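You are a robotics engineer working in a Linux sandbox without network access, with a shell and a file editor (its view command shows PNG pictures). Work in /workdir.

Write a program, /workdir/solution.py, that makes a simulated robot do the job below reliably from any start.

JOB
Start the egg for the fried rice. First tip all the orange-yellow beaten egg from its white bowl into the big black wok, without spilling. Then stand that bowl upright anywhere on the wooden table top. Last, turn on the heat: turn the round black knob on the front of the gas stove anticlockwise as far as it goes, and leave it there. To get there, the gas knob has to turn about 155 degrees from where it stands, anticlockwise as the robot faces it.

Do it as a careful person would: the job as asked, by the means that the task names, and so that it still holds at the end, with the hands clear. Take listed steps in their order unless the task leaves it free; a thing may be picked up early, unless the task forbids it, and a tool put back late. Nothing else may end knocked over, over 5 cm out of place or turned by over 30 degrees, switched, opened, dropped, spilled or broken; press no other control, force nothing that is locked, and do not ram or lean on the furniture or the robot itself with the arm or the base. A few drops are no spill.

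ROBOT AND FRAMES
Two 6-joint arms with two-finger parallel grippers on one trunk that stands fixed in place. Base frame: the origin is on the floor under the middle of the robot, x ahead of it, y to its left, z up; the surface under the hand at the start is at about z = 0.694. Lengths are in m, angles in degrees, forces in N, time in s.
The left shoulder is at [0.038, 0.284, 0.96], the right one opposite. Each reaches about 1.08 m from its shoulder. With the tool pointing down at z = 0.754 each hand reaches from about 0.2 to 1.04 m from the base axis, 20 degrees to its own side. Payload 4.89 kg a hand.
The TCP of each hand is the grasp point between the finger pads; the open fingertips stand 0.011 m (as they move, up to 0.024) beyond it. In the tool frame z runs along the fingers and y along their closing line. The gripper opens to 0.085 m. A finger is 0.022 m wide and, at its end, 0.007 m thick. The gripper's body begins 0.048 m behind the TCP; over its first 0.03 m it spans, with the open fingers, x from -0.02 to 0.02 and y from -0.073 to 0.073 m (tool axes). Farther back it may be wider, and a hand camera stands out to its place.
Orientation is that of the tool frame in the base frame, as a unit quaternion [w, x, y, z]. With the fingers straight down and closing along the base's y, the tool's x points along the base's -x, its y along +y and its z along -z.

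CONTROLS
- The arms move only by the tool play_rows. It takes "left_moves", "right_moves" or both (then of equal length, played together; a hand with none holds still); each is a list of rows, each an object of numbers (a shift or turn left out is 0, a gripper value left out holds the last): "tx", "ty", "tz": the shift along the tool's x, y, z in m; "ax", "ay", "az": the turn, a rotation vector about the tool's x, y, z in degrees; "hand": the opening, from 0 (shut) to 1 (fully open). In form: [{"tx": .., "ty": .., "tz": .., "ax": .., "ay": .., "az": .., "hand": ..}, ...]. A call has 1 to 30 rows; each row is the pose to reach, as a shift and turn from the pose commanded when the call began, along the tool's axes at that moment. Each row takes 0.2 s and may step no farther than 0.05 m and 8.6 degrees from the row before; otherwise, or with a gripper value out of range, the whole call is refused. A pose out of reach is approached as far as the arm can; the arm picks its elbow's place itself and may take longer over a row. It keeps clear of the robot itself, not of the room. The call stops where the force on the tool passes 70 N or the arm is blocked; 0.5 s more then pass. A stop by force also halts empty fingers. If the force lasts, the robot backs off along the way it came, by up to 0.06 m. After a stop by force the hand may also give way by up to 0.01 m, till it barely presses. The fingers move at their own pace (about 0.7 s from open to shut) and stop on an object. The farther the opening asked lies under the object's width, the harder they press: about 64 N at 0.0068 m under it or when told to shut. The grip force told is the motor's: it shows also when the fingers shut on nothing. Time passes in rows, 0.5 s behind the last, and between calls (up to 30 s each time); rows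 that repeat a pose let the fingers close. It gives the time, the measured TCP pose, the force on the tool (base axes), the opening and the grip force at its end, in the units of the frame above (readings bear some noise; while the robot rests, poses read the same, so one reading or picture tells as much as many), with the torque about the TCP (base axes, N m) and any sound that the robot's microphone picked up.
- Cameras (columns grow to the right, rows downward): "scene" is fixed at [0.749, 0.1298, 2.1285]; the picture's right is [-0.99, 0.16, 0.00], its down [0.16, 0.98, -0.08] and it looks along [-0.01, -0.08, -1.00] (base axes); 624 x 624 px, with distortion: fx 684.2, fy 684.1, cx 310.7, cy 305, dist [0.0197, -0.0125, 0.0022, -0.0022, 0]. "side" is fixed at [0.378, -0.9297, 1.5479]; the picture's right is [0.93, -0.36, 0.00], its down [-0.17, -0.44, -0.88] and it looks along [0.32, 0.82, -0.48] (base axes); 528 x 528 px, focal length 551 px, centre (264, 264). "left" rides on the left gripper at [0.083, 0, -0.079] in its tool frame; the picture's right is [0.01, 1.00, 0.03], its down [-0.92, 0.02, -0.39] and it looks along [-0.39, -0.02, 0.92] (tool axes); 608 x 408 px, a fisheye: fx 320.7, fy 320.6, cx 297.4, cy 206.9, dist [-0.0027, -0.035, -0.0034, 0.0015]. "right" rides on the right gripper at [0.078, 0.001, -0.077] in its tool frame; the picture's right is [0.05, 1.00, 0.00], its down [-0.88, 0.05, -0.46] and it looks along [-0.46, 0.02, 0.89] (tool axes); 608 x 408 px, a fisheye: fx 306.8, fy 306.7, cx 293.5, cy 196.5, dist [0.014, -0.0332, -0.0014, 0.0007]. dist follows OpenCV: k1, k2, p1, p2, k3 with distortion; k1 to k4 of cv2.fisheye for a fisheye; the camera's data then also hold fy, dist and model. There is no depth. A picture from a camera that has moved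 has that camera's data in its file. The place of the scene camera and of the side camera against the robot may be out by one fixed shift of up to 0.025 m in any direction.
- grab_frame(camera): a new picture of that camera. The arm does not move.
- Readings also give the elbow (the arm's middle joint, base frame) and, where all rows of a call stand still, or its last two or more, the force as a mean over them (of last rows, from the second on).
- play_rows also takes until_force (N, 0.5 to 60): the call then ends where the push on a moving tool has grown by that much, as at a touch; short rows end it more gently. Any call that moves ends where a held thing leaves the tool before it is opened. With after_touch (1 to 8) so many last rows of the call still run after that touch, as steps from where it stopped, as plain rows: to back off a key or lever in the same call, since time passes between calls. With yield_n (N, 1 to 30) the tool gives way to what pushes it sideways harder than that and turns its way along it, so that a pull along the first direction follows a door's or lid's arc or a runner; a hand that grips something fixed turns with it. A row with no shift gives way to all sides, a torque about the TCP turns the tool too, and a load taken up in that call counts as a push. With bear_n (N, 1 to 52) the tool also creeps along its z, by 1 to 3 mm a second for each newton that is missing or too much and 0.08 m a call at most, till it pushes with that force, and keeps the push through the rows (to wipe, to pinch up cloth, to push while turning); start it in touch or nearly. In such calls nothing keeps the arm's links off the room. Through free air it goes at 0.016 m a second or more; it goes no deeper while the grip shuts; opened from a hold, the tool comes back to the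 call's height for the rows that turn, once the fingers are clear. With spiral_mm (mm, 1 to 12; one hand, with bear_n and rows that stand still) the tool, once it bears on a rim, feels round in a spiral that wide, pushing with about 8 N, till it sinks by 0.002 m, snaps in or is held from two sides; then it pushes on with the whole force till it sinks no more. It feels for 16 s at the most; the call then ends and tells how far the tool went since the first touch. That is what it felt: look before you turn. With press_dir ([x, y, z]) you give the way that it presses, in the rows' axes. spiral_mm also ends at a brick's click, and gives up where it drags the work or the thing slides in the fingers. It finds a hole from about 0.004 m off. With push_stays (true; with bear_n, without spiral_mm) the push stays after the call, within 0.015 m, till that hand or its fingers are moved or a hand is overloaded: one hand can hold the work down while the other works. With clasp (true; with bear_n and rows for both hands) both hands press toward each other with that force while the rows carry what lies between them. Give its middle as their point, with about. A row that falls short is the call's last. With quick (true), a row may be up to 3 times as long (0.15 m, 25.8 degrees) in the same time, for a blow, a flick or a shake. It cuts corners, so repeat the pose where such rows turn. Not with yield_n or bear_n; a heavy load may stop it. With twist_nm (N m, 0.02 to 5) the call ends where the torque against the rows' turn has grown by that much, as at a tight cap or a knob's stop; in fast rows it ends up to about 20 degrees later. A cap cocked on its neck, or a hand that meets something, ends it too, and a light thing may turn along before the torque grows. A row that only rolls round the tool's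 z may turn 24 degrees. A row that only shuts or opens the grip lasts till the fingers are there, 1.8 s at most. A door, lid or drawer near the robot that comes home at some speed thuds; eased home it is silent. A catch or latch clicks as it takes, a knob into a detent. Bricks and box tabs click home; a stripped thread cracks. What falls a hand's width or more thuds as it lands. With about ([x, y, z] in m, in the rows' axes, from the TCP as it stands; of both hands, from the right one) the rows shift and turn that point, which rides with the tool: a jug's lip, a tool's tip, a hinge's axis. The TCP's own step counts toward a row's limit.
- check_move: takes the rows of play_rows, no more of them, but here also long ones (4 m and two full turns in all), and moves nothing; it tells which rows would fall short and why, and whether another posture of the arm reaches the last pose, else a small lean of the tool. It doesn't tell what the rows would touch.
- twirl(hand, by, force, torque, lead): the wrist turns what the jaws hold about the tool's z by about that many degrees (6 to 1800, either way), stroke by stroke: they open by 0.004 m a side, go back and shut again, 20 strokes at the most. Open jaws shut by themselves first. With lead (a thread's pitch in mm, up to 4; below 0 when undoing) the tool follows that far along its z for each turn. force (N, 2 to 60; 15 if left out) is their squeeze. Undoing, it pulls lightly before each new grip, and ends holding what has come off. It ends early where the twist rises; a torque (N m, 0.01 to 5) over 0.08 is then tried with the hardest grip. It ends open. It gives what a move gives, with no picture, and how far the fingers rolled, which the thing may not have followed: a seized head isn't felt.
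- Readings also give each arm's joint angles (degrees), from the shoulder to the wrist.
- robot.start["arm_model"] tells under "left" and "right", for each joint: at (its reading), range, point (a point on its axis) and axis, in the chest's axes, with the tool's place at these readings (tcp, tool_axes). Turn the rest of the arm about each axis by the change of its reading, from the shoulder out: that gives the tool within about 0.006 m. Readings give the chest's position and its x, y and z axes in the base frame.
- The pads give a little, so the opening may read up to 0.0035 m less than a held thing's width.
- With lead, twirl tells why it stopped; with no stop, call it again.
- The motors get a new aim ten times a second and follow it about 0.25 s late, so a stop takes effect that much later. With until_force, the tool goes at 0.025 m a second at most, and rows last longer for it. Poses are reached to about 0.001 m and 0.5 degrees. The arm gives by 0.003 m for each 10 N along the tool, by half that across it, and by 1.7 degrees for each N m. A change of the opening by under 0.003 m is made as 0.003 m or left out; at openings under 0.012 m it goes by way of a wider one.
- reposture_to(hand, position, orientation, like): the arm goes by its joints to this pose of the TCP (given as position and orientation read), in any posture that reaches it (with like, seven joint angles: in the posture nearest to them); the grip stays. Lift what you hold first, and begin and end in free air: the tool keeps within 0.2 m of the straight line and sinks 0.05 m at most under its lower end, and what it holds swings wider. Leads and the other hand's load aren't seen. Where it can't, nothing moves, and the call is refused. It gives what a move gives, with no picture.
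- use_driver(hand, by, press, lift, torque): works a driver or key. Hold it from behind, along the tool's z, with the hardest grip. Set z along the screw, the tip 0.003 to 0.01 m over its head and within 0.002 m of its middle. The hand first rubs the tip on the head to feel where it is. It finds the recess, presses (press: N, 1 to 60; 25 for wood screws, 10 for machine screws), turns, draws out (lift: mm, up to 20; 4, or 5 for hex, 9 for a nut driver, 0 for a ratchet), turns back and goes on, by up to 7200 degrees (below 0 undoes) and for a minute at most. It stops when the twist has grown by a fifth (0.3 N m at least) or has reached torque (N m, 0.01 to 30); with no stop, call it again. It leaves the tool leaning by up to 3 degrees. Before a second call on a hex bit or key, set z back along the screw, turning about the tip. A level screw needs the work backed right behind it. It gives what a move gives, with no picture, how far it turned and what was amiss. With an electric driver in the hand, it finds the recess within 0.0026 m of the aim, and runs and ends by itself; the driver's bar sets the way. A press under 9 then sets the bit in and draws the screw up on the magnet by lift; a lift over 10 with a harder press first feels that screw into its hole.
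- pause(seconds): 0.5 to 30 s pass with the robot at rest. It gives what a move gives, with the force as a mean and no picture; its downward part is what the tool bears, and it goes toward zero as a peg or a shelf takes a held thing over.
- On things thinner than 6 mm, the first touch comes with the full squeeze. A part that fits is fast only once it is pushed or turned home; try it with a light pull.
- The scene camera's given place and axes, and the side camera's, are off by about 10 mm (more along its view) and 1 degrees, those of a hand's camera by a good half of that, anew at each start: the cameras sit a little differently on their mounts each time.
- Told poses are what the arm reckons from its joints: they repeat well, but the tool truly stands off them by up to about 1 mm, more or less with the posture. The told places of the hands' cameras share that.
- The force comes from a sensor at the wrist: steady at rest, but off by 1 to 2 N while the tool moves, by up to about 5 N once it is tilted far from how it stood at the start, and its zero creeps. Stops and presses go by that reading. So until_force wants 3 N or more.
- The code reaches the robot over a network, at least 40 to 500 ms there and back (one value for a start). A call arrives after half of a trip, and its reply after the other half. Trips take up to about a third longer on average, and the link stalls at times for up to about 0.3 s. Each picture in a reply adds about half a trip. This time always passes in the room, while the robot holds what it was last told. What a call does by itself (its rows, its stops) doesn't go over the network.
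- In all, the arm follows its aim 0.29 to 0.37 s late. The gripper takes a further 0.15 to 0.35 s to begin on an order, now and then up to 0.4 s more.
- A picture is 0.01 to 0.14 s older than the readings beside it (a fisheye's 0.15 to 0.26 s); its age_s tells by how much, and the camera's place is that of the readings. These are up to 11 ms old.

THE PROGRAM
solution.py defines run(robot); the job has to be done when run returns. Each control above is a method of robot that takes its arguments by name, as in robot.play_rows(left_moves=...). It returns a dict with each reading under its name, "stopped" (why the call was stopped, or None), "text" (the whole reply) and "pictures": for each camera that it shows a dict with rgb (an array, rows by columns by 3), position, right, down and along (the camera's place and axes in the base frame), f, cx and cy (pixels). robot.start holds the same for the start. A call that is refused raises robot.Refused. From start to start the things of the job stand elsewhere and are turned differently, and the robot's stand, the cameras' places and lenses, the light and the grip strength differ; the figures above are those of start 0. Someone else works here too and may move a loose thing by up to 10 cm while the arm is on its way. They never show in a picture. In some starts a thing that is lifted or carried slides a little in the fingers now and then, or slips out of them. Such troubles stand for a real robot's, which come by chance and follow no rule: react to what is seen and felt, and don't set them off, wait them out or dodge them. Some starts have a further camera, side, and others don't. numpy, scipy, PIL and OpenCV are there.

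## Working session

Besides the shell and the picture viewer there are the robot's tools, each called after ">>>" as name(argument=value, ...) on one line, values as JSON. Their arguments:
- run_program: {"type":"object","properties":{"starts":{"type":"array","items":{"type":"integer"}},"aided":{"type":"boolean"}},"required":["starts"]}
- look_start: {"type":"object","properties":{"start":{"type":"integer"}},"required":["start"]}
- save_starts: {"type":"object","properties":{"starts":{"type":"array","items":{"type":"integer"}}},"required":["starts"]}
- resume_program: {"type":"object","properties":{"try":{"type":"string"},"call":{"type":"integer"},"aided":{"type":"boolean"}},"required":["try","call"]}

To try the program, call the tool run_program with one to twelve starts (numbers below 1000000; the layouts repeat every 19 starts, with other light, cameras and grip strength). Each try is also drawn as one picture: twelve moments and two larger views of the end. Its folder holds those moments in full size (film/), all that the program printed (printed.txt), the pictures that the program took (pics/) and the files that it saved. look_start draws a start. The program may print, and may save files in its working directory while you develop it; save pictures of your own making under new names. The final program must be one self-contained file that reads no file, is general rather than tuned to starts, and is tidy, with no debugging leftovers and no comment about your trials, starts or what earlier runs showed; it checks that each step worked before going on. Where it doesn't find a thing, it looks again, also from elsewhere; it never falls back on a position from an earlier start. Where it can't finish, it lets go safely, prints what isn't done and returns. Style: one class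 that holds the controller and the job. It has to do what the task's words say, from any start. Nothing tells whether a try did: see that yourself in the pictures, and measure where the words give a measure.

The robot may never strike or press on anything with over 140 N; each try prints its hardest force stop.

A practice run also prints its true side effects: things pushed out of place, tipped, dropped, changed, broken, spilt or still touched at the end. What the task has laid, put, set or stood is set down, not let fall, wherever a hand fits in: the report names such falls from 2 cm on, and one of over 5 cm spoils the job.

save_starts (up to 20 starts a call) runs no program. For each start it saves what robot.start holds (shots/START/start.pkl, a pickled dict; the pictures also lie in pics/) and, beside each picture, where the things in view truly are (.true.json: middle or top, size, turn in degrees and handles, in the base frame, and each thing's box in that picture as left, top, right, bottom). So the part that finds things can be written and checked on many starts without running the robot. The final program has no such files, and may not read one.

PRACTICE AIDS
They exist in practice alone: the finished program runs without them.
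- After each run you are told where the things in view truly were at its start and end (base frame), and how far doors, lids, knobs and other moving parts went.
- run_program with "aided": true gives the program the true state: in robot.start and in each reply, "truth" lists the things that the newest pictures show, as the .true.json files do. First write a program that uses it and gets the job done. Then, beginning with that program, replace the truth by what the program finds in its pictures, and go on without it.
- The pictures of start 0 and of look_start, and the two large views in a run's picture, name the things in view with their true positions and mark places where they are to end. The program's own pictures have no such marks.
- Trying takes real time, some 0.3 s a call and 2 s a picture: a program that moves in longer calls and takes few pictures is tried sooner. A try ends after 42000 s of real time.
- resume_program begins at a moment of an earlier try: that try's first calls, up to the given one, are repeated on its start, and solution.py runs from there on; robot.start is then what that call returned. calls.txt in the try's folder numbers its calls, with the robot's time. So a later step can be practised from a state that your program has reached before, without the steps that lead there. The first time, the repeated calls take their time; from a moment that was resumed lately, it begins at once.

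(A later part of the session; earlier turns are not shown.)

```bash
cd /workdir/dev && ls -la . src ../runs 2>/dev/null | head -100 && wc -l src/*.py && cat src/00_head.py src/10_geom.py
```

```text
.:
total 88
drwxr-xr-x 3 agent agent 4096 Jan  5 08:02 .
drwxr-xr-x 7 agent agent 4096 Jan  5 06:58 ..
-rw-r--r-- 1 agent agent  261 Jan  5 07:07 data.py
-rw-r--r-- 1 agent agent  953 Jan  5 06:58 e1.py
-rw-r--r-- 1 agent agent 2151 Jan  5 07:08 e2.py
-rw-r--r-- 1 agent agent 1535 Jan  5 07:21 e3.py
-rw-r--r-- 1 agent agent  368 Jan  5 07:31 e4.py
-rw-r--r-- 1 agent agent 1676 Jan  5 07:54 e5.py
-rw-r--r-- 1 agent agent  696 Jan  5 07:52 ed.py
-rw-r--r-- 1 agent agent  408 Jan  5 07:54 hook.py
-rw-r--r-- 1 agent agent 2283 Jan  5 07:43 kin.py
-rw-r--r-- 1 agent agent 4914 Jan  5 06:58 lib.py
-rw-r--r-- 1 agent agent 2019 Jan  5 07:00 m1.py
-rw-r--r-- 1 agent agent 1581 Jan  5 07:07 m2.py
-rw-r--r-- 1 agent agent 1314 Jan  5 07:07 m3.py
-rw-r--r-- 1 agent agent  701 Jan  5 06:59 mv.py
-rw-r--r-- 1 agent agent  895 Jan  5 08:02 off.py
drwxr-xr-x 2 agent agent 4096 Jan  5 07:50 src
-rw-r--r-- 1 agent agent  852 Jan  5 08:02 t2.py
-rw-r--r-- 1 agent agent 1556 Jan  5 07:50 tplan.py
-rw-r--r-- 1 agent agent  450 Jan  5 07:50 tstart.py

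../runs:
total 88
drwxr-xr-x 22 agent agent 4096 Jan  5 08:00 .
drwxr-xr-x  7 agent agent 4096 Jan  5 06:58 ..
drwxr-xr-x  4 agent agent 4096 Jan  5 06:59 002_start0
drwxr-xr-x  4 agent agent 4096 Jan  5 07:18 004_start0
drwxr-xr-x  4 agent agent 4096 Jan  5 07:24 005_start2
drwxr-xr-x  4 agent agent 4096 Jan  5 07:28 006_start0
drwxr-xr-x  4 agent agent 4096 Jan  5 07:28 006_start2
drwxr-xr-x  4 agent agent 4096 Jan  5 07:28 006_start5
drwxr-xr-x  4 agent agent 4096 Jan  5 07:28 006_start9
drwxr-xr-x  4 agent agent 4096 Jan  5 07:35 007_start2
drwxr-xr-x  4 agent agent 4096 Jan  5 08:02 008_start13
drwxr-xr-x  4 agent agent 4096 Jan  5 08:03 008_start3
drwxr-xr-x  4 agent agent 4096 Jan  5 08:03 009_start0
drwxr-xr-x  4 agent agent 4096 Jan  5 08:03 009_start10
drwxr-xr-x  4 agent agent 4096 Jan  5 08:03 009_start11
drwxr-xr-x  4 agent agent 4096 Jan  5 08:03 009_start15
drwxr-xr-x  4 agent agent 4096 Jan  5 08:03 009_start17
drwxr-xr-x  4 agent agent 4096 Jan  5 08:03 009_start23
drwxr-xr-x  4 agent agent 4096 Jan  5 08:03 009_start24
drwxr-xr-x  4 agent agent 4096 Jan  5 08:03 009_start30
drwxr-xr-x  4 agent agent 4096 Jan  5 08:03 009_start5
drwxr-xr-x  4 agent agent 4096 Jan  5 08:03 009_start8

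src:
total 56
drwxr-xr-x 2 agent agent 4096 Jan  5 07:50 .
drwxr-xr-x 3 agent agent 4096 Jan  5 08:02 ..
-rw-r--r-- 1 agent agent 2026 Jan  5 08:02 00_head.py
-rw-r--r-- 1 agent agent 6225 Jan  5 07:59 10_geom.py
-rw-r--r-- 1 agent agent 5150 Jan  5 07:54 20_motion.py
-rw-r--r-- 1 agent agent 9051 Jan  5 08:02 30_cam.py
-rw-r--r-- 1 agent agent 7917 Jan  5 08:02 40_find.py
-rw-r--r-- 1 agent agent 5146 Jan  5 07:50 50_plan.py
   56 src/00_head.py
  123 src/10_geom.py
  101 src/20_motion.py
  171 src/30_cam.py
  137 src/40_find.py
   85 src/50_plan.py
  673 total
"""Pour the beaten egg into the wok, stand the bowl on the table, turn the gas knob to its stop.

A pose is a pair (position, rotation matrix) in the base frame; most helpers also take stacks
of them. Lengths are in metres, angles in degrees.
"""
import itertools
from types import SimpleNamespace

import cv2
import numpy as np
from scipy import ndimage
from scipy.optimize import least_squares
from scipy.spatial import ConvexHull
from scipy.spatial.transform import Rotation, Slerp

AHEAD, LEFT, UP = np.eye(3)


class EggCook:
    """The controller and the job. A step that cannot be finished raises RuntimeError."""

    # The hand, in the tool frame.
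    FULL_GAP = 0.085
    TIP_REACH = 0.024
    FINGER_HALF_WIDTH = 0.011
    CAMERA_PLACE = np.array([0.08, 0.0, -0.078])
    HAND_BALLS = np.array([[0.0, 0.045, -0.05, 0.022], [0.0, -0.045, -0.05, 0.022],
                           [0.0, 0.0, -0.1, 0.045], [0.0, 0.0, -0.16, 0.045],
                           [-0.045, 0.0, -0.105, 0.03], [0.085, 0.0, -0.09, 0.026]])

    # The pinch on the bowl's rim, and the pour.
    WALL_THICKNESS = 0.004
    WALL_SLANT = 10.0
    PINCH_LEAN = 28.0
    POUR_TILT = 125.0

    # The stove at size 1; its true size is measured.
    WOK_RADIUS = 0.212
    LABEL_SIZE = np.array([0.042, 0.112])
    LABEL_HEIGHT = 0.077
    LABEL_TO_KNOB = np.array([0.058, 0.067, -0.034])
    BAR_WIDTH, BAR_LENGTH, BAR_DEPTH = 0.008, 0.033, 0.015
    POINTER_RADIUS = 0.008
    KNOB_TRAVEL = 155.0
    KNOB_PITCH = 55.0

    def __init__(self, robot):
        self.robot = robot
        self.state = robot.start
        self.arms = {hand: self.arm_geometry(hand) for hand in ("left", "right")}
        self.mounts = {camera: np.zeros(6) for camera in ("left", "right", "scene")}
        self.views = {camera: [self.view(robot.start, camera)] for camera in self.mounts}
        self.rest_height = min(self.pose(hand)[0][2] for hand in self.arms)
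        self.table = self.wok = self.stove = self.bowl = self.held = None
        self.hand = "left"

    # ---------------------------------------------------------------- geometry

    @staticmethod
    def unit(vector):
        return vector / (np.linalg.norm(vector, axis=-1, keepdims=True) + 1e-12)

    @staticmethod
    def dot(a, b):
        return (a * b).sum(-1)

    @staticmethod
    def flat(vector):
        return vector * np.array([1.0, 1.0, 0.0])

    @staticmethod
    def heading(vector):
        return np.degrees(np.arctan2(vector[..., 1], vector[..., 0]))

    @staticmethod
    def wrap(angle):
        return (angle + 180.0) % 360.0 - 180.0

    @staticmethod
    def grid(*values):
        """Every combination of the values, as one flat array for each argument."""
        return [axis.ravel() for axis in np.meshgrid(*values, indexing="ij")]

    @staticmethod
    def turn(axis, angle=1.0):
        """Rotation matrices of the rotation vectors axis * angle."""
        vector = np.asarray(angle, float)[..., None] * axis
        matrices = Rotation.from_rotvec(vector.reshape(-1, 3), degrees=True).as_matrix()
        return matrices.reshape(vector.shape + (3,))

    def frame(self, z, x):
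        """The axes that have this z, and an x as near to the given one as can be."""
        z = self.unit(z)
        y = self.unit(np.cross(z, x))
        return np.stack([np.cross(y, z), y, z], -1)

    def arm_geometry(self, hand):
        model = self.robot.start["arm_model"][hand]
        point, axis = np.array(model["point"]), np.array(model["axis"])
        return SimpleNamespace(
            side=1.0 if hand == "left" else -1.0,
            base=point[0] + self.robot.start["chest position"],
            upper=np.linalg.norm(np.cross(point[3] - point[1], axis[1])),
            fore=np.linalg.norm(np.cross(point[4] - point[3], axis[1])),
            offset=(point[0] - point[5]) @ axis[1],
            link=abs((point[6] - point[5]) @ axis[5]),
            tool=abs((np.array(model["tcp"]) - point[5]) @ axis[6]),
            limits=np.delete(np.array(model["range"]), 2, axis=0))

    def posture(self, hand, position, axes):
        """Closed-form inverse kinematics: the joint angles, and balls that cover the arm."""
        arm = self.arms[hand]
        along = axes[..., 2]
        wrist = position - arm.tool * along
        span = self.flat(wrist - arm.base)
        swivel = np.radians(self.heading(span)) + np.arcsin(
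            np.clip(arm.offset / np.linalg.norm(span, axis=-1), -1, 1))
        out = np.stack([np.cos(swivel), np.sin(swivel), 0 * swivel], -1)
        across = np.cross(UP, out)
        link = self.unit(np.cross(along, across))
        knuckle = wrist - arm.link * link
        x, z = self.dot(knuckle - arm.base, out), (knuckle - arm.base)[..., 2]
        bend = np.arccos(np.clip(
            (x * x + z * z - arm.upper ** 2 - arm.fore ** 2) / (2 * arm.upper * arm.fore), -1, 1))
        lift = np.arctan2(x, z) - np.arctan2(arm.fore * np.sin(bend),
                                             arm.upper + arm.fore * np.cos(bend))
        pitch = lift + bend + np.arctan2(link[..., 2], self.dot(link, out))
        swing = np.arccos(np.clip(-arm.side * self.dot(along, across), -1, 1))
        roll = np.arctan2(self.dot(axes[..., 1], link), -self.dot(axes[..., 0], link))
        joints = np.stack([-arm.side * swivel, lift, bend, pitch, swing, -arm.side * roll], -1)
        elbow = arm.base + arm.upper * (np.sin(lift)[..., None] * out
                                        + np.cos(lift)[..., None] * UP)
        motor = knuckle + 1.08 * arm.offset * across
        balls = [(wrist, 0.058), (knuckle, 0.058), (motor, 0.052), ((motor + elbow) / 2, 0.045),
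                 (elbow, 0.065)]
        return np.degrees(joints), balls

    def table_axes(self):
        """Columns: out of the stove's front, along that front to the left, and up."""
        out = self.stove.out if self.stove else -AHEAD
        return np.column_stack([out, np.cross(out, UP), UP])

    def room(self, points):
        """Distance from points to the table, the wok, the stove, the robot's shelf and the sides.

        Walls and railings are not looked for: sideways, only the space that is spanned by the
        shelf, the wok's surroundings and the bowl's first place counts as free.
        """
        height = points[..., 2]
        outline = [np.column_stack(self.grid((-0.45, 0.17), (-0.54, 0.54), (0.0,))),
                   self.wok.centre + 2.1 * self.wok.radius * self.ring(16)]
        if self.bowl:
            outline.append(self.bowl.home + (self.bowl.radius + 0.02) * self.ring(16))
        sides = ConvexHull(np.vstack(outline)[:, :2]).equations
        belly = np.linalg.norm(points - self.wok.centre - 0.4 * self.wok.radius * UP, axis=-1)
        gaps = [height - self.table,
                np.maximum(belly - 1.08 * self.wok.radius, height - self.wok.top),
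                np.maximum(points[..., 0] - 0.16, height - self.arms["left"].base[2] - 0.07),
                -(points[..., :2] @ sides[:, :2].T + sides[:, 2]).max(-1)]
        if self.stove:
            out, left, up = np.moveaxis((points - self.stove.label) @ self.table_axes(), -1, 0)
            gaps.append(np.max([out - 0.036 * self.stove.size,
                                np.abs(left) - 0.125 * self.stove.size, up], axis=0))
        return np.min(gaps, axis=0)

    def margin(self, hand, position, axes):
        """How safe poses are: the least gap to the room, or to a joint's end at 2 mm a degree."""
        joints, balls = self.posture(hand, position, axes)
        low, high = self.arms[hand].limits.T.copy()
        low[2], high[2], low[4], high[4] = 10.0, 162.0, 12.0, 168.0
        gaps = [0.002 * np.minimum(joints - low, high - joints).min(-1)]
        gaps += [centre[..., 2] - radius - self.table - 0.03 for centre, radius in balls]
        balls += [(position + axes @ ball[:3], ball[3]) for ball in self.HAND_BALLS]
        gaps += [self.room(centre) - radius for centre, radius in balls]
        idle, idle_axes = self.pose("right" if hand == "left" else "left")
        gaps += [np.linalg.norm(centre - idle + back * idle_axes[:, 2], axis=-1) - radius - 0.11
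                 for centre, radius in balls for back in (0.06, 0.24)]
        return np.min(gaps, axis=0)
```

```bash
cd /workdir/dev && cat src/20_motion.py src/30_cam.py
```

```text
    # ---------------------------------------------------------------- motion

    def pose(self, hand):
        w, x, y, z = self.state[hand + "_orientation"]
        return (np.array(self.state[hand + "_position"]),
                Rotation.from_quat([x, y, z, w]).as_matrix())

    def gap(self, hand):
        return self.state[hand + "_finger_gap"]

    def force(self, hand):
        return np.array(self.state[hand + "_wrist_force"])

    def wait(self, seconds):
        self.state = self.robot.pause(seconds=seconds)

    def set_gap(self, hand, gap):
        self.state = self.robot.play_rows(**{hand + "_moves": [{"hand": gap / self.FULL_GAP}] * 3})

    @staticmethod
    def route(poses, speed=1.0, spin=200.0):
        """The time that a path through poses takes, and its poses as a function of 0 to 1."""
        points = np.array([pose[0] for pose in poses])
        turns = Rotation.from_matrix([pose[1] for pose in poses])
        legs = np.maximum(np.linalg.norm(np.diff(points, axis=0), axis=1) / speed,
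                          np.degrees((turns[1:] * turns[:-1].inv()).magnitude()) / spin)
        times = np.r_[0.0, np.cumsum(legs + 1e-6)]
        knots = times / times[-1]

        def poses_at(shares):
            places = np.column_stack([np.interp(shares, knots, column) for column in points.T])
            return places, Slerp(knots, turns)(np.clip(shares, 0, 1)).as_matrix()
        return times[-1], poses_at

    def play(self, hand, poses, speed=0.24, spin=41.0, gap=None, **stops):
        """Move through poses, easing in and out of each call. Returns why it stopped, or None."""
        seconds, poses_at = self.route([self.pose(hand), *poses], speed, spin)
        calls = int(np.ceil(seconds / 0.2 / 28))
        pace = np.convolve(np.ones(int(np.ceil(seconds / 0.2 / calls))), np.ones(3))
        for call in range(calls):
            position, axes = self.pose(hand)
            places, turns = poses_at((call + np.cumsum(pace) / pace.sum()) / calls)
            steps = np.hstack([(places - position) @ axes,
                               Rotation.from_matrix(axes.T @ turns).as_rotvec(degrees=True)])
            grip = {} if gap is None else {"hand": gap / self.FULL_GAP}
            rows = [dict(zip(("tx", "ty", "tz", "ax", "ay", "az"), step.tolist()), **grip)
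                    for step in steps]
            self.state = self.robot.play_rows(**{hand + "_moves": rows}, **stops)
            if self.state["stopped"]:
                return self.state["stopped"]
            if np.linalg.norm(self.pose(hand)[0] - places[-1]) > 0.012:
                return "the hand fell short of its aim"
        return None

    def move(self, hand, poses, **options):
        """Play a path that has to be free."""
        stopped = self.play(hand, poses, **options)
        if stopped:
            raise RuntimeError(f"the {hand} arm did not get through: {stopped}")

    def path_margin(self, hand, poses):
        return self.margin(hand, *self.route(poses)[1](np.linspace(0, 1, 60))).min()

    def rest_pose(self, hand):
        return (np.array([0.33, 0.31 * self.arms[hand].side, self.rest_height]),
                self.frame(-UP, -AHEAD))

    def travel(self, hand, goal, gap=None):
        """Take the empty hand to a pose: straight, or by the shortest detour that is safe."""
        start = self.pose(hand)
        middle, axes = (part[0] for part in self.route([start, goal])[1]([0.5]))
        shifts = np.column_stack(self.grid((0, -0.08, 0.08), (0, -0.1, 0.1), (0, 0.08, 0.2)))
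        paths = [[(middle + shift, via), goal] for via in (axes, self.rest_pose(hand)[1])
                 for shift in sorted(shifts, key=np.linalg.norm)]
        enough = min(0.025, self.margin(hand, *start), self.margin(hand, *goal)) - 0.005
        path = max(paths, key=lambda poses: min(enough, self.path_margin(hand, [start, *poses])))
        if self.path_margin(hand, [start, *path]) < min(0.0, enough):
            raise RuntimeError(f"the {hand} arm has no free way")
        self.move(hand, path, gap=gap)

    def park(self, hand):
        self.travel(hand, self.rest_pose(hand))

    def viewpoint(self, hand, target, distance, heading, slope, spin):
        """The safe pose nearest to a wished look at the target.

        The line of sight runs along the heading, slope degrees off straight down, and the hand
        is turned about it by spin.
        """
        sight = self.turn(UP, heading) @ self.turn(LEFT, -slope) @ -UP
        axes = self.turn(-sight, spin) @ self.frame(sight, -AHEAD) @ self.turn(LEFT, 14.0)
        changes = np.column_stack(self.grid(*[np.arange(-48.0, 49.0, 8.0)] * 3))
        axes = self.turn(changes) @ axes
        places = target - axes @ (self.CAMERA_PLACE + distance * self.turn(LEFT, -14.0) @ UP)
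        margins = np.minimum(self.margin(hand, places, axes), self.room(places) - 0.03)
        best = np.argmax(1e4 * np.minimum(margins, 0.03)
                         - np.linalg.norm(changes * [1, 1, 0.4], axis=1))
        if margins[best] < 0.005:
            raise RuntimeError("there is no safe place to look from")
        return places[best], axes[best]

    # ---------------------------------------------------------------- cameras

    def view(self, reply, camera):
        """A reply's picture, with the state of the hand that carries its camera."""
        view = dict(reply["pictures"][camera], camera=camera)
        if camera in self.arms:
            view.update(tool=self.pose(camera), gap=self.gap(camera))
        return view

    def snap(self, camera):
        return self.view(self.robot.grab_frame(camera=camera), camera)

    def look(self, hand, goal, gap=None):
        """Go to a pose, let the arm settle, and take a picture."""
        self.travel(hand, goal, gap)
        self.wait(0.5)
        self.views[hand].append(self.snap(hand))
        return self.views[hand][-1]

    def eye(self, view, mount=None):
        """A picture's camera pose, corrected for how the camera sits on its mount."""
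        mount = self.mounts[view["camera"]] if mount is None else mount
        axes = self.frame(view["along"], view["right"])
        return view["position"] + axes @ mount[:3], axes @ self.turn(mount[3:])

    def project(self, view, points):
        place, axes = self.eye(view)
        x, y, z = np.moveaxis((points - place) @ axes, -1, 0)
        k = view.get("dist", np.zeros(5))
        if view.get("model") == "fisheye":
            radius = np.hypot(x, y) + 1e-9
            angle = np.minimum(np.arctan2(radius, z), 1.4)
            gain = angle * np.polyval([k[3], k[2], k[1], k[0], 1.0], angle ** 2) / radius
            x, y = x * gain, y * gain
        else:
            depth = np.maximum(z, 0.7 * np.hypot(x, y))
            x, y = x / depth, y / depth
            square = x * x + y * y
            gain = np.polyval([k[4], k[1], k[0], 1.0], square) + 2 * k[2] * y + 2 * k[3] * x
            x, y = x * gain + k[3] * square, y * gain + k[2] * square
        return view["cx"] + view["f"] * x, view["cy"] + view.get("fy", view["f"]) * y

    def sample(self, view, image, points):
        """An image's values where a two-dimensional array of points is seen."""
        columns, rows = self.project(view, points)
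        return cv2.remap(image, columns.astype(np.float32), rows.astype(np.float32),
                         cv2.INTER_LINEAR, borderMode=cv2.BORDER_REPLICATE)

    def visible(self, view, points):
        """Which points lie in the picture, and not behind the camera's own fingers."""
        columns, rows = self.project(view, points)
        height, width = view["rgb"].shape[:2]
        seen = (columns > 2) & (columns < width - 3) & (rows > 2) & (rows < height - 3)
        if view["camera"] in self.arms:
            seen &= np.hypot(columns - view["cx"], rows - view["cy"]) < 0.95 * view["f"]
            place, (tcp, axes) = self.eye(view)[0], view["tool"]
            origin, (x, y, z) = (place - tcp) @ axes, np.moveaxis((points - place) @ axes, -1, 0)
            length = (0.016 - origin[0]) / np.minimum(x, -1e-9)
            aside, along = np.abs(origin[1] + length * y), origin[2] + length * z
            half_gap = view["gap"] / 2
            seen &= ((along > 0.03 - 0.3 * half_gap) | (aside > half_gap + 0.03 - along)
                     | (aside < 0.7 * half_gap - 0.006))
        return seen

    @staticmethod
    def sheet(origin, first, second, halves, step):
        """A grid of points about an origin: rows along the first axis, columns along the second."""
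        a, b = (step * np.arange(-round(half / step), round(half / step) + 1) for half in halves)
        return origin + a[:, None, None] * first + b[None, :, None] * second

    @staticmethod
    def lab(view):
        return cv2.cvtColor(view["rgb"].astype(np.float32) / 255, cv2.COLOR_RGB2Lab)

    def features(self, view):
        """Keypoints of a picture laid onto the table: their rays in camera axes, and their looks."""
        if "features" not in view:
            place, axes = self.eye(view)
            level = self.table or self.rest_height - 0.52
            step = np.clip((place[2] - level) / view["f"], 0.0013, 0.0022)
            points = self.sheet(np.array([0.65, 0.0, level]), AHEAD, LEFT, (0.42, 0.65), step)
            grey = cv2.cvtColor(self.sample(view, view["rgb"], points), cv2.COLOR_RGB2GRAY)
            seen = self.visible(view, points) & (self.unit(place - points)[..., 2] > 0.45)
            grey = cv2.convertScaleAbs(grey, alpha=130 / max(20, np.median(grey[seen])))
            mask = cv2.erode(seen.astype(np.uint8), np.ones((9, 9)))
            keys, looks = cv2.SIFT_create(2500, 3, 0.012, 6).detectAndCompute(grey, mask)
            cells = np.array([key.pt[::-1] + (0.0,) for key in keys]).reshape(-1, 3)
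            view["features"] = self.unit(points[0, 0] + step * cells - place) @ axes, looks
        return view["features"]

    def matches(self, first, second):
        """Rays of like keypoints in two pictures that nearly meet, and the heights where they do."""
        (rays_a, looks_a), (rays_b, looks_b) = self.features(first), self.features(second)
        if min(len(rays_a), len(rays_b)) < 2:
            return rays_a[:0], rays_b[:0], np.zeros(0)
        pairs = np.array([(best.queryIdx, best.trainIdx)
                          for best, other in cv2.BFMatcher().knnMatch(looks_a, looks_b, k=2)
                          if best.distance < 0.8 * other.distance], int).reshape(-1, 2)
        rays_a, rays_b = rays_a[pairs[:, 0]], rays_b[pairs[:, 1]]
        (place_a, axes_a), (place_b, axes_b) = self.eye(first), self.eye(second)
        a, b, base = rays_a @ axes_a.T, rays_b @ axes_b.T, place_b - place_a
        normal = np.cross(a, b)
        depth = self.dot(np.cross(base, b), normal) / (self.dot(normal, normal) + 1e-12)
        near = np.abs(self.unit(normal) @ base) < 0.07
        return rays_a[near], rays_b[near], (place_a[2] + depth * a[:, 2])[near]

    def on_level(self, view, rays, level, mount=None):
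        """Where rays in camera axes meet a level."""
        place, axes = self.eye(view, mount)
        rays = rays @ axes.T
        return place + rays * ((level - place[2]) / rays[:, 2:])

    def guess_table(self):
        """The height at which most keypoints of the first pictures lie."""
        firsts = [views[0] for views in self.views.values()]
        heights = np.concatenate([self.matches(*pair)[2]
                                  for pair in itertools.combinations(firsts, 2)])
        levels = self.rest_height - np.arange(0.25, 0.8, 0.002)
        votes = np.exp(-((heights[:, None] - levels) / 0.015) ** 2).sum(0)
        if votes.max() < 8:
            raise RuntimeError("the table top was not found")
        self.table = levels[np.argmax(votes)]

    def calibrate(self, hand):
        """Fit the hand camera's mount and the table's height, so that its pictures agree."""
        pairs = [(a, b, *self.matches(a, b)[:2])
                 for a, b in itertools.combinations(self.views[hand][:9], 2)]
        spread = np.array([0.004, 0.004, 0.009, 0.5, 0.5, 0.5, 0.03])

        def misses(values, pairs):
            mount, level = (values * spread)[:6], self.table + values[6] * spread[6]
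            return [(self.on_level(a, rays_a, level, mount)
                     - self.on_level(b, rays_b, level, mount))[:, :2]
                    for a, b, rays_a, rays_b in pairs]

        def residuals(values, pairs, scale):
            return np.r_[np.concatenate(misses(values, pairs)).ravel() / scale, 0.5 * values]

        values = np.r_[self.mounts[hand], 0.0] / spread
        for gate in (0.05, 0.012, 0.004, 0.002):
            near = [np.linalg.norm(miss, axis=1) < gate for miss in misses(values, pairs)]
            kept = [(a, b, rays_a[keep], rays_b[keep])
                    for (a, b, rays_a, rays_b), keep in zip(pairs, near)]
            values = least_squares(residuals, values, loss="cauchy", args=(kept, gate / 4)).x
        if sum(keep.sum() for keep in near) < 60:
            return False
        self.mounts[hand] = (values * spread)[:6]
        self.table += values[6] * spread[6]
        return True

    def calibrate_scene(self, hand):
        """Fit the scene camera's mount to what the calibrated hand camera saw of the table."""
        scene = self.views["scene"][0]
        found = [(view, *self.matches(scene, view)[:2]) for view in self.views[hand]]
        rays = np.concatenate([rays for _, rays, _ in found])
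        marks = np.concatenate([self.on_level(view, rays, self.table) for view, _, rays in found])
        spread = np.array([0.015, 0.015, 0.02, 1.0, 1.0, 1.0])

        def misses(values):
            return (self.on_level(scene, rays, self.table, values * spread) - marks)[:, :2]

        def residuals(values, keep, scale):
            return np.r_[misses(values)[keep].ravel() / scale, values]

        values = np.zeros(6)
        for gate in (0.1, 0.03, 0.012, 0.006):
            keep = np.linalg.norm(misses(values), axis=1) < gate
            values = least_squares(residuals, values, loss="soft_l1", args=(keep, gate / 6)).x
        if keep.sum() >= 20:
            self.mounts["scene"] = values * spread
```

```bash
cd /workdir/dev && cat src/40_find.py src/50_plan.py; cat ed.py hook.py e5.py off.py t2.py mv.py
```

```text
    # ---------------------------------------------------------------- finding things

    def ring(self, count):
        return self.turn(UP, np.arange(count) * 360.0 / count) @ AHEAD

    @staticmethod
    def climb(worth, guess, spread, rounds=10, count=300):
        """Cross-entropy search for the values that are worth most; worth takes rows of values."""
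        random = np.random.default_rng(0)
        guess, spread = np.array(guess, float), np.array(spread, float)
        mean, scatter = np.zeros(len(guess)), np.eye(len(guess))
        for _ in range(rounds):
            tries = random.multivariate_normal(mean, scatter, count)
            best = tries[np.argsort(-worth(guess + spread * tries))[:count // 12]]
            mean, scatter = best.mean(0), 0.3 * scatter + 0.7 * np.cov(best.T)
        return guess + spread * mean, worth(guess + spread * mean[None])[0]

    def shade(self, view, blur=0.7):
        """The logarithm of a picture's whiteness, which shows edges alike in any light."""
        return cv2.GaussianBlur(np.log(view["rgb"].min(2).astype(np.float32) + 15), (0, 0), blur)

    def contrast(self, views, images, inner, outer, scale):
        """For each row of points, how much brighter the inner ones are than the outer: up to 1."""
        total, count = 0.0, 0.0
        for view, image in zip(views, images):
            step = self.sample(view, image, inner) - self.sample(view, image, outer)
            seen = self.visible(view, outer)
            total = total + (np.tanh(step / scale).clip(-0.2) * seen).sum(1)
            count = count + seen.sum(1) + 0.3 * (~seen).sum(1)
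        return total / count

    def find_wok(self, view):
        """The wok is the big round edge that is dark inside; its rim is about a radius high."""
        shades = [self.shade(view, 1.2)]

        def worth(values, band):
            centres = np.column_stack([values[:, :2], self.table + 1.05 * values[:, 2]])
            inner, outer = (centres[:, None] + (values[:, 2, None, None] + shift) * self.ring(48)
                            for shift in (-band, band))
            return self.contrast([view], shades, inner, outer, 0.6)

        tries = np.column_stack(self.grid(np.arange(0.5, 1.25, 0.015), np.arange(-0.6, 0.6, 0.015),
                                          np.arange(0.18, 0.28, 0.02)))
        guess = tries[np.argmax(worth(tries, 0.02))]
        (x, y, radius), score = self.climb(lambda values: worth(values, 0.01), guess, [0.01] * 3)
        if score > 0.35:
            self.wok = SimpleNamespace(centre=np.array([x, y, self.table + 1.05 * radius]),
                                       radius=radius, top=self.table + 1.21 * radius, score=score)
        return score > 0.35

    def find_stove(self, views):
        """The stove's place, heading and size, from the white label on its lid, before the wok."""
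        shades = [self.shade(view) for view in views]
        marks = np.linspace(-0.9, 0.9, 14)
        border = np.array([(end, mark) for end in (-1, 1) for mark in marks]
                          + [(mark, end) for end in (-1, 1) for mark in marks[1::2]])

        def worth(values, band):
            axes = self.turn(UP, values[:, 3])[..., :2].swapaxes(1, 2)
            edge = values[:, 4, None, None] * border * self.LABEL_SIZE / 2
            inner, outer = (values[:, None, :3] + (edge + shift * np.trunc(border)) @ axes
                            for shift in (-band, band))
            return self.contrast(views, shades, inner, outer, 1.2)

        size = self.wok.radius / self.WOK_RADIUS
        heading, out, aside = self.grid(self.heading(-self.wok.centre) + np.arange(-72, 73, 4.0),
                                        np.arange(0.14, 0.25, 0.005), np.arange(-0.06, 0.061, 0.008))
        places = self.flat(self.wok.centre) + self.table * UP + size * np.einsum(
            "nij,jn->ni", self.turn(UP, heading), [out, aside, 0 * out + self.LABEL_HEIGHT])
        tries = np.column_stack([places, heading, 0 * out + size])
        values = tries[np.argmax(worth(tries, 0.006))]
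        for band in (0.004, 0.0015):
            values, score = self.climb(lambda values: worth(values, band), values,
                                       band * np.array([1, 1, 1, 800, 8]), 14)
        if score > 0.2:
            label, axes, size = values[:3], self.turn(UP, values[3]), values[4]
            self.stove = SimpleNamespace(label=label, out=axes[:, 0], size=size, score=score,
                                         knob=label + size * axes @ self.LABEL_TO_KNOB)
        return score > 0.2

    def rim_contrast(self, views, shades, centres, axes, radii, band):
        """How well circles fit the outer edge of the bowl's white rim."""
        spokes = self.ring(60) @ np.swapaxes(axes, -1, -2)
        inner, outer = (centres[:, None] + (np.reshape(radii, (-1, 1, 1)) + shift) * spokes
                        for shift in (-band, band))
        return self.contrast(views, shades, inner, outer, 0.35)

    def fit_rim(self, views, centre, radius, reach, sized=False):
        """Find an upright bowl's rim within reach of a guess: its middle, radius and score.

        A bowl that is already sized keeps its radius and height.
        """
        def worth(values, band):
            return self.rim_contrast(views, shades, values[:, :3], np.eye(3), values[:, 3], band)

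        shades = [self.shade(view, 1.5) for view in views]
        shifts = np.arange(-reach, reach + 1e-4, 0.004)
        tries = np.r_[centre, radius] + np.column_stack(self.grid(shifts, shifts, (0,), (0,)))
        values = tries[np.argmax(worth(tries, 0.004))]
        free = np.array([1, 1, 0, 0] if sized else [1, 1, 1.5, 0.7])
        for band, blur in ((0.002, 1.2), (0.001, 0.7)):
            shades = [self.shade(view, blur) for view in views]
            values, score = self.climb(lambda values: worth(values, band), values, band * free)
        return values[:3], values[3], score

    def egg_depth(self, views):
        """How far the egg's edge lies under the rim."""
        yellows = [cv2.GaussianBlur(self.lab(view)[..., 2], (0, 0), 1.0) for view in views]
        depths, shares = self.grid(np.arange(0.008, 0.045, 0.0005), np.arange(0.6, 0.95, 0.01))
        centres = self.bowl.centre - depths[:, None, None] * UP
        inner, outer = (centres + (shares[:, None, None] * self.bowl.radius + shift) * self.ring(48)
                        for shift in (-0.0015, 0.0015))
        self.dbg=shares[np.argmax(self.contrast(views, yellows, inner, outer, 30.0))]
        return depths[np.argmax(self.contrast(views, yellows, inner, outer, 30.0))]

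    def find_egg(self, views):
        """Likely places of the egg, the best first: even yellow discs in pale surroundings."""
        step = 0.005
        points = self.sheet(np.array([0.65, 0.0, self.table + 0.035]), AHEAD, LEFT, (0.42, 0.75),
                            step)
        disc = cv2.getStructuringElement(cv2.MORPH_ELLIPSE, (7, 7))
        wide = cv2.getStructuringElement(cv2.MORPH_ELLIPSE, (31, 31))
        total, count = 0.0, 0.5
        for view in views:
            _, red, yellow = np.moveaxis(self.sample(view, self.lab(view), points), -1, 0)
            orange = cv2.GaussianBlur(yellow + np.minimum(0, 2 * red) - np.maximum(0, red - 0.6 * yellow),
                                      (0, 0), 0.7)
            smooth = cv2.medianBlur(orange, 5)
            lead = cv2.erode(orange, disc) - cv2.morphologyEx(smooth, cv2.MORPH_OPEN, wide)
            seen = self.visible(view, points)
            total = total + cv2.dilate(np.clip(lead, 0, 45) * seen, np.ones((9, 9)))
            count = count + seen
        score = cv2.GaussianBlur(total / np.maximum(count, 1.5), (0, 0), 4)
        peaks = (score == ndimage.maximum_filter(score, 21)) & (score > 5)
        self.dbg = np.sort(score[peaks])[::-1][:3]
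        return points[peaks][np.argsort(-score[peaks])][:3]

    # ---------------------------------------------------------------- plans

    def pinch_pose(self, bearing):
        """The pose that pinches the bowl's wall at this bearing, the hand leaning along the rim."""
        radial = self.turn(UP, bearing) @ AHEAD
        tangent = self.arms[self.hand].side * np.cross(UP, radial)
        axes = (self.turn(np.cross(UP, radial), self.WALL_SLANT)
                @ self.turn(np.cross(tangent, UP), self.PINCH_LEAN)
                @ self.frame(0 * radial - UP, -tangent))
        sine, cosine = np.sin(np.radians(self.PINCH_LEAN)), np.cos(np.radians(self.PINCH_LEAN))
        inside = (self.bowl.bite - self.FINGER_HALF_WIDTH * sine) / cosine
        rim = self.bowl.centre + (self.bowl.radius - self.WALL_THICKNESS / 2) * radial
        return rim - inside * sine / 2 * tangent + (inside - self.TIP_REACH) * axes[..., 2], axes

    def plan_pinch(self):
        """Choose the bearing that leaves room to the arm and the outer finger."""
        bearings = np.arange(-180.0, 180.0, 5.0)
        places, axes = self.pinch_pose(bearings)
        finger = places + 0.02 * self.turn(UP, bearings) @ AHEAD
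        margins = np.min([self.margin(self.hand, places + lift * UP, axes)
                          for lift in (0.0, 0.05, 0.1)] + [self.room(finger) - 0.012], axis=0)
        roll = np.abs(self.posture(self.hand, places, axes)[0][:, 5])
        crowding = self.crowding(finger) + self.crowding(places + axes @ self.CAMERA_PLACE)
        best = np.argmax(2e4 * np.minimum(margins, 0.025) - roll - 40 * crowding)
        if margins[best] < 0.0:
            raise RuntimeError("the bowl's rim cannot be reached safely")
        return bearings[best]

    def carry_pose(self, centre, heading):
        """The pose that holds the bowl level, its rim's middle here, the wrist to this heading."""
        axes = self.turn(UP, heading) @ self.frame(self.held.axis, -UP).T
        return centre - axes @ self.held.centre, axes

    def pour_poses(self, plan, tilts):
        """Poses that tip the bowl about a point of its lip, which stays over the wok.

        The plan holds the wrist's heading at the outset, the lip's bearing from it, how far the
        bowl swivels while it tips, how far short of the wok's middle the lip is, and its rise.
        """
        heading, bearing, swivel, short, rise = (np.asarray(part)[..., None] for part in plan)
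        share = tilts / self.POUR_TILT
        bowl_axes = self.turn(UP, heading + bearing + swivel * share) @ self.turn(LEFT, tilts)
        axes = bowl_axes @ self.carry_pose(UP, -bearing)[1]
        homeward = self.unit(self.flat(self.arms[self.hand].base - self.wok.centre))
        height = 0.025 + rise * share + self.bowl.height * np.cos(np.radians(tilts)).clip(0)
        lip = self.wok.centre + short[..., None] * homeward + height[..., None] * UP
        return lip - self.bowl.radius * bowl_axes[..., 0] - axes @ self.held.centre, axes

    def plan_pour(self, heading):
        """Choose the lowest, most central and plainest pour that the arm can do throughout."""
        homeward = self.heading(self.arms[self.hand].base - self.wok.centre)
        plans = self.grid(homeward + np.arange(-90, 91, 22.5), np.arange(90, 271, 22.5),
                          np.arange(-125, 126, 25), self.wok.radius * np.array([0.15, 0.3, 0.42]),
                          (0.0, 0.03, 0.07))
        places, axes = self.pour_poses(plans, np.linspace(0, self.POUR_TILT, 9))
        margins = self.margin(self.hand, places, axes).min(-1)
        jumps = np.abs(np.diff(self.posture(self.hand, places, axes)[0], axis=1)).max((1, 2))
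        first, _, swivel, short, rise = plans
        best = np.argmax(3e4 * np.minimum(margins, 0.022) - 1500 * short - 2000 * rise - 3 * jumps
                         - 0.4 * np.abs(swivel) - 0.2 * np.abs(self.wrap(first - heading)))
        if margins[best] < 0.003:
            raise RuntimeError("the arm cannot tip the bowl over the wok")
        return [part[best] for part in plans]

    def knob_pose(self, roll, back=0.0):
        """The pose that has the fingertips' corners beside the knob's bar.

        The knob is too low for a level hand, so the hand slopes down to it and rolls on a cone
        about the knob's axis.
        """
        out, pitch = self.stove.out, np.radians(self.KNOB_PITCH)
        axes = self.frame(-np.cos(pitch) * out - np.sin(pitch) * UP, out)
        corner = axes @ np.array([-self.FINGER_HALF_WIDTH, 0.0, self.TIP_REACH])
        aim = (back + 0.003 - self.BAR_DEPTH * self.stove.size) * out - 0.0015 * UP
        rolled = self.turn(out, roll)
        return self.stove.knob + rolled @ (aim - corner), rolled @ axes

    def plan_knob(self):
        """Choose the hand, and the roll at which the quarter turn that suits it best begins."""
        def worth(choice):
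            hand, first = choice
            margin = self.margin(hand, *self.knob_pose(first + np.linspace(0, 90, 10))).min()
            return min(margin, 0.012) - 1e-4 * abs(first + 45) + 0.005 * (hand != self.hand)
        return max(itertools.product(self.arms, (-55, -50, -45, -40, -35)), key=worth)

import glob
def sub(old,new):
    hits=[f for f in glob.glob('/workdir/dev/src/*.py') if old in open(f).read()]
    assert len(hits)==1 and open(hits[0]).read().count(old)==1,(old,hits)
    s=open(hits[0]).read(); open(hits[0],'w').write(s.replace(old,new))
def method(name,new):
    import re
    for f in glob.glob('/workdir/dev/src/*.py'):
        s=open(f).read(); m=re.search(r'(    @staticmethod\n)?    def %s\(.*?(?=\n    def |\n    @|\n    # ----|\n\ndef |\Z)'%name,s,re.S)
        if m:
            end=m.end()==len(s)
            open(f,'w').write(s[:m.start()]+(new.strip('\n')+'\n'+('\n' if end else '') if new else '')+s[m.end()+(0 if new else 1):]); return
    raise KeyError(name)

import pickle
class Dev(EggCook):
    def __init__(s,robot):
        s.count=0; s.truth={}; s.tag='start'; super().__init__(robot)
    def view(s,reply,camera):
        v=super().view(reply,camera)
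        for t in reply.get('truth') or []: s.truth[t['name']]=t
        pickle.dump(dict(v,truth=dict(s.truth),tag=s.tag,t=s.state['t']),open(f'v{s.count:02d}_{camera}.pkl','wb')); s.count+=1
        return v
def run(robot):
    c=Dev(robot); c.guess_table(); c.find_wok(c.views['scene'][0])
    c.park('right'); c.park('left')
    b=c.truth['white egg bowl'];w=c.truth['wok'];k=c.truth['gas knob']; s=w['size'][0]/.475
    def survey(hand):
        side=c.arms[hand].side
        T=c.flat(c.wok.centre); T=T-(c.wok.radius+.06)*c.unit(T)+UP*c.table; h=c.heading(T-c.arms[hand].base)
        for d,dh,sl,sp in ((.42,-15,28,-65),(.40,10,33,50),(.36,35,48,0)):
            c.look(hand,c.viewpoint(hand,T,d,h+side*dh,sl,side*sp)); print(hand,c.state['t'],c.state[hand+'_joint angles'],round(c.margin(hand,*c.pose(hand)),3))
    c.tag='survey'; survey('left'); print(c.calibrate('left'),c.table,b['foot_top_z'],c.mounts['left'].round(4))
    H=np.array(w['handles']); l=c.unit(H[0]-H[1]); n=np.cross(UP,l); K=np.array(k['pivot'])
    c.stove=SimpleNamespace(out=n,size=s,knob=K+n*.024*s,label=K+s*(-.034*n+.067*l+.034*UP))
    b=c.truth['white egg bowl'];B=np.array(b['centre']); B[2]=b['foot_top_z'][1]
    c.bowl=SimpleNamespace(centre=B,home=B,radius=.0568*s,height=.0565*s,bite=.021); c.crowding=lambda p:0*p[...,0]
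    c.tag='bowl'; h=c.heading(l)
    for d,dh,sl,sp in ((.30,-45,32,40),(.26,35,25,70),(.24,0,4,-20)):
        c.look('left',c.viewpoint('left',B,d,h+dh,sl,sp)); print(c.state['t'],c.state['left_joint angles'],round(c.margin('left',*c.pose('left')),3))
    P,R=c.pinch_pose(c.plan_pinch()); c.tag='pre'; c.look('left',(P+UP*.06,R),gap=.03)
    c.park('left'); c.tag='survey'; survey('right'); c.tag='knob'
    for roll,back,side in ((0,.07,.04),(0,.07,-.04),(0,.04,0)):
        P,R=c.knob_pose(roll,back); c.look('right',(P+l*side+UP*abs(side)/2,R))
    c.park('right')
from tplan import *
import os,re
def load(d):
    i=int(re.search(r'start(\d+)',d).group(1)); V=[pickle.load(open(f,'rb')) for f in sorted(glob.glob(d+'/v*.pkl'))]
    g,K,l,n,s=setup(i%19); c=EggCook(g.robot); c.views={k:[v for v in V if v['camera']==k and v['tag'] in('start','survey','bowl')] for k in c.mounts}
    cf=d+'/cal.cache'
    if os.path.exists(cf): c.mounts,c.table=pickle.load(open(cf,'rb'))
    else:
        c.guess_table(); c.calibrate('left'); t=c.table; c.calibrate('right'); c.calibrate_scene('left'); print('table',round(t-g.table,4),round(c.table-g.table,4),c.mounts['scene'].round(3)); pickle.dump((c.mounts,c.table),open(cf,'wb'))
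    sel=lambda cam,tag:[v for v in V if v['camera']==cam and v['tag']==tag]
    return i,c,g,K,l,n,s,sel
RUNS=sorted(glob.glob('../runs/00[89]_*'))
np.set_printoptions(suppress=True,linewidth=200)
mm=lambda x:np.round(np.array(x)*1000,1)
from off import *
for d in RUNS:
    i,c,g,K,l,n,s,sel=load(d); A=np.column_stack([n,l,UP])
    c.find_wok(c.views['scene'][0]); out=[i,'wok',mm((c.wok.centre-g.wok.centre)@A),mm(c.wok.radius/s),round(c.wok.score,2)]
    for h in ('left','right'):
        c.find_stove(sel(h,'survey')); out+=['|',mm((c.stove.label-K)@A/s),round(c.wrap(c.heading(c.stove.out)-c.heading(n)),1),round(c.stove.size/s,3),round(c.stove.score,2)]
    bv=sel('left','bowl'); e=c.find_egg(bv); out+=['egg',c.dbg.round()]
    ce,r,sc=c.fit_rim(bv,c.flat(e[0])+UP*(c.table+.06),.061,.024); out+=['rim',mm(ce-g.bowl.centre),mm(r/s),round(sc,2)]
    c.bowl=SimpleNamespace(centre=ce,radius=r); out+=['depth',mm(c.egg_depth(bv)),mm(c.egg_depth(bv[-1:])),c.dbg.round(2)]
    c2,_,sc=c.fit_rim(sel('left','pre'),ce,r,.024,True); out+=['pre',mm(c2-ce)[:2],round(sc,2)]
    print(*out)
import sys,pickle,cv2,numpy as np
# mv.py out ncols scale files...
out,n,sc=sys.argv[1],int(sys.argv[2]),float(sys.argv[3]); ims=[]
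import os
g=float(os.environ.get('G',1))
for f in sys.argv[4:]:
    im=pickle.load(open(f,'rb'))['rgb'][:,:,::-1] if f.endswith('pkl') else cv2.imread(f)
    im=(255*(im/255.)**g).astype(np.uint8)
    im=cv2.resize(im,None,fx=sc,fy=sc,interpolation=cv2.INTER_CUBIC if sc>1 else cv2.INTER_AREA); cv2.putText(im,f[-28:],(3,12),0,.4,(0,255,255),1); ims.append(im)
H=max(i.shape[0] for i in ims);W=max(i.shape[1] for i in ims)
M=np.zeros((H*-(-len(ims)//n),W*n,3),np.uint8)
for k,i in enumerate(ims): M[k//n*H:k//n*H+i.shape[0],k%n*W:k%n*W+i.shape[1]]=i
cv2.imwrite(out,M)
```

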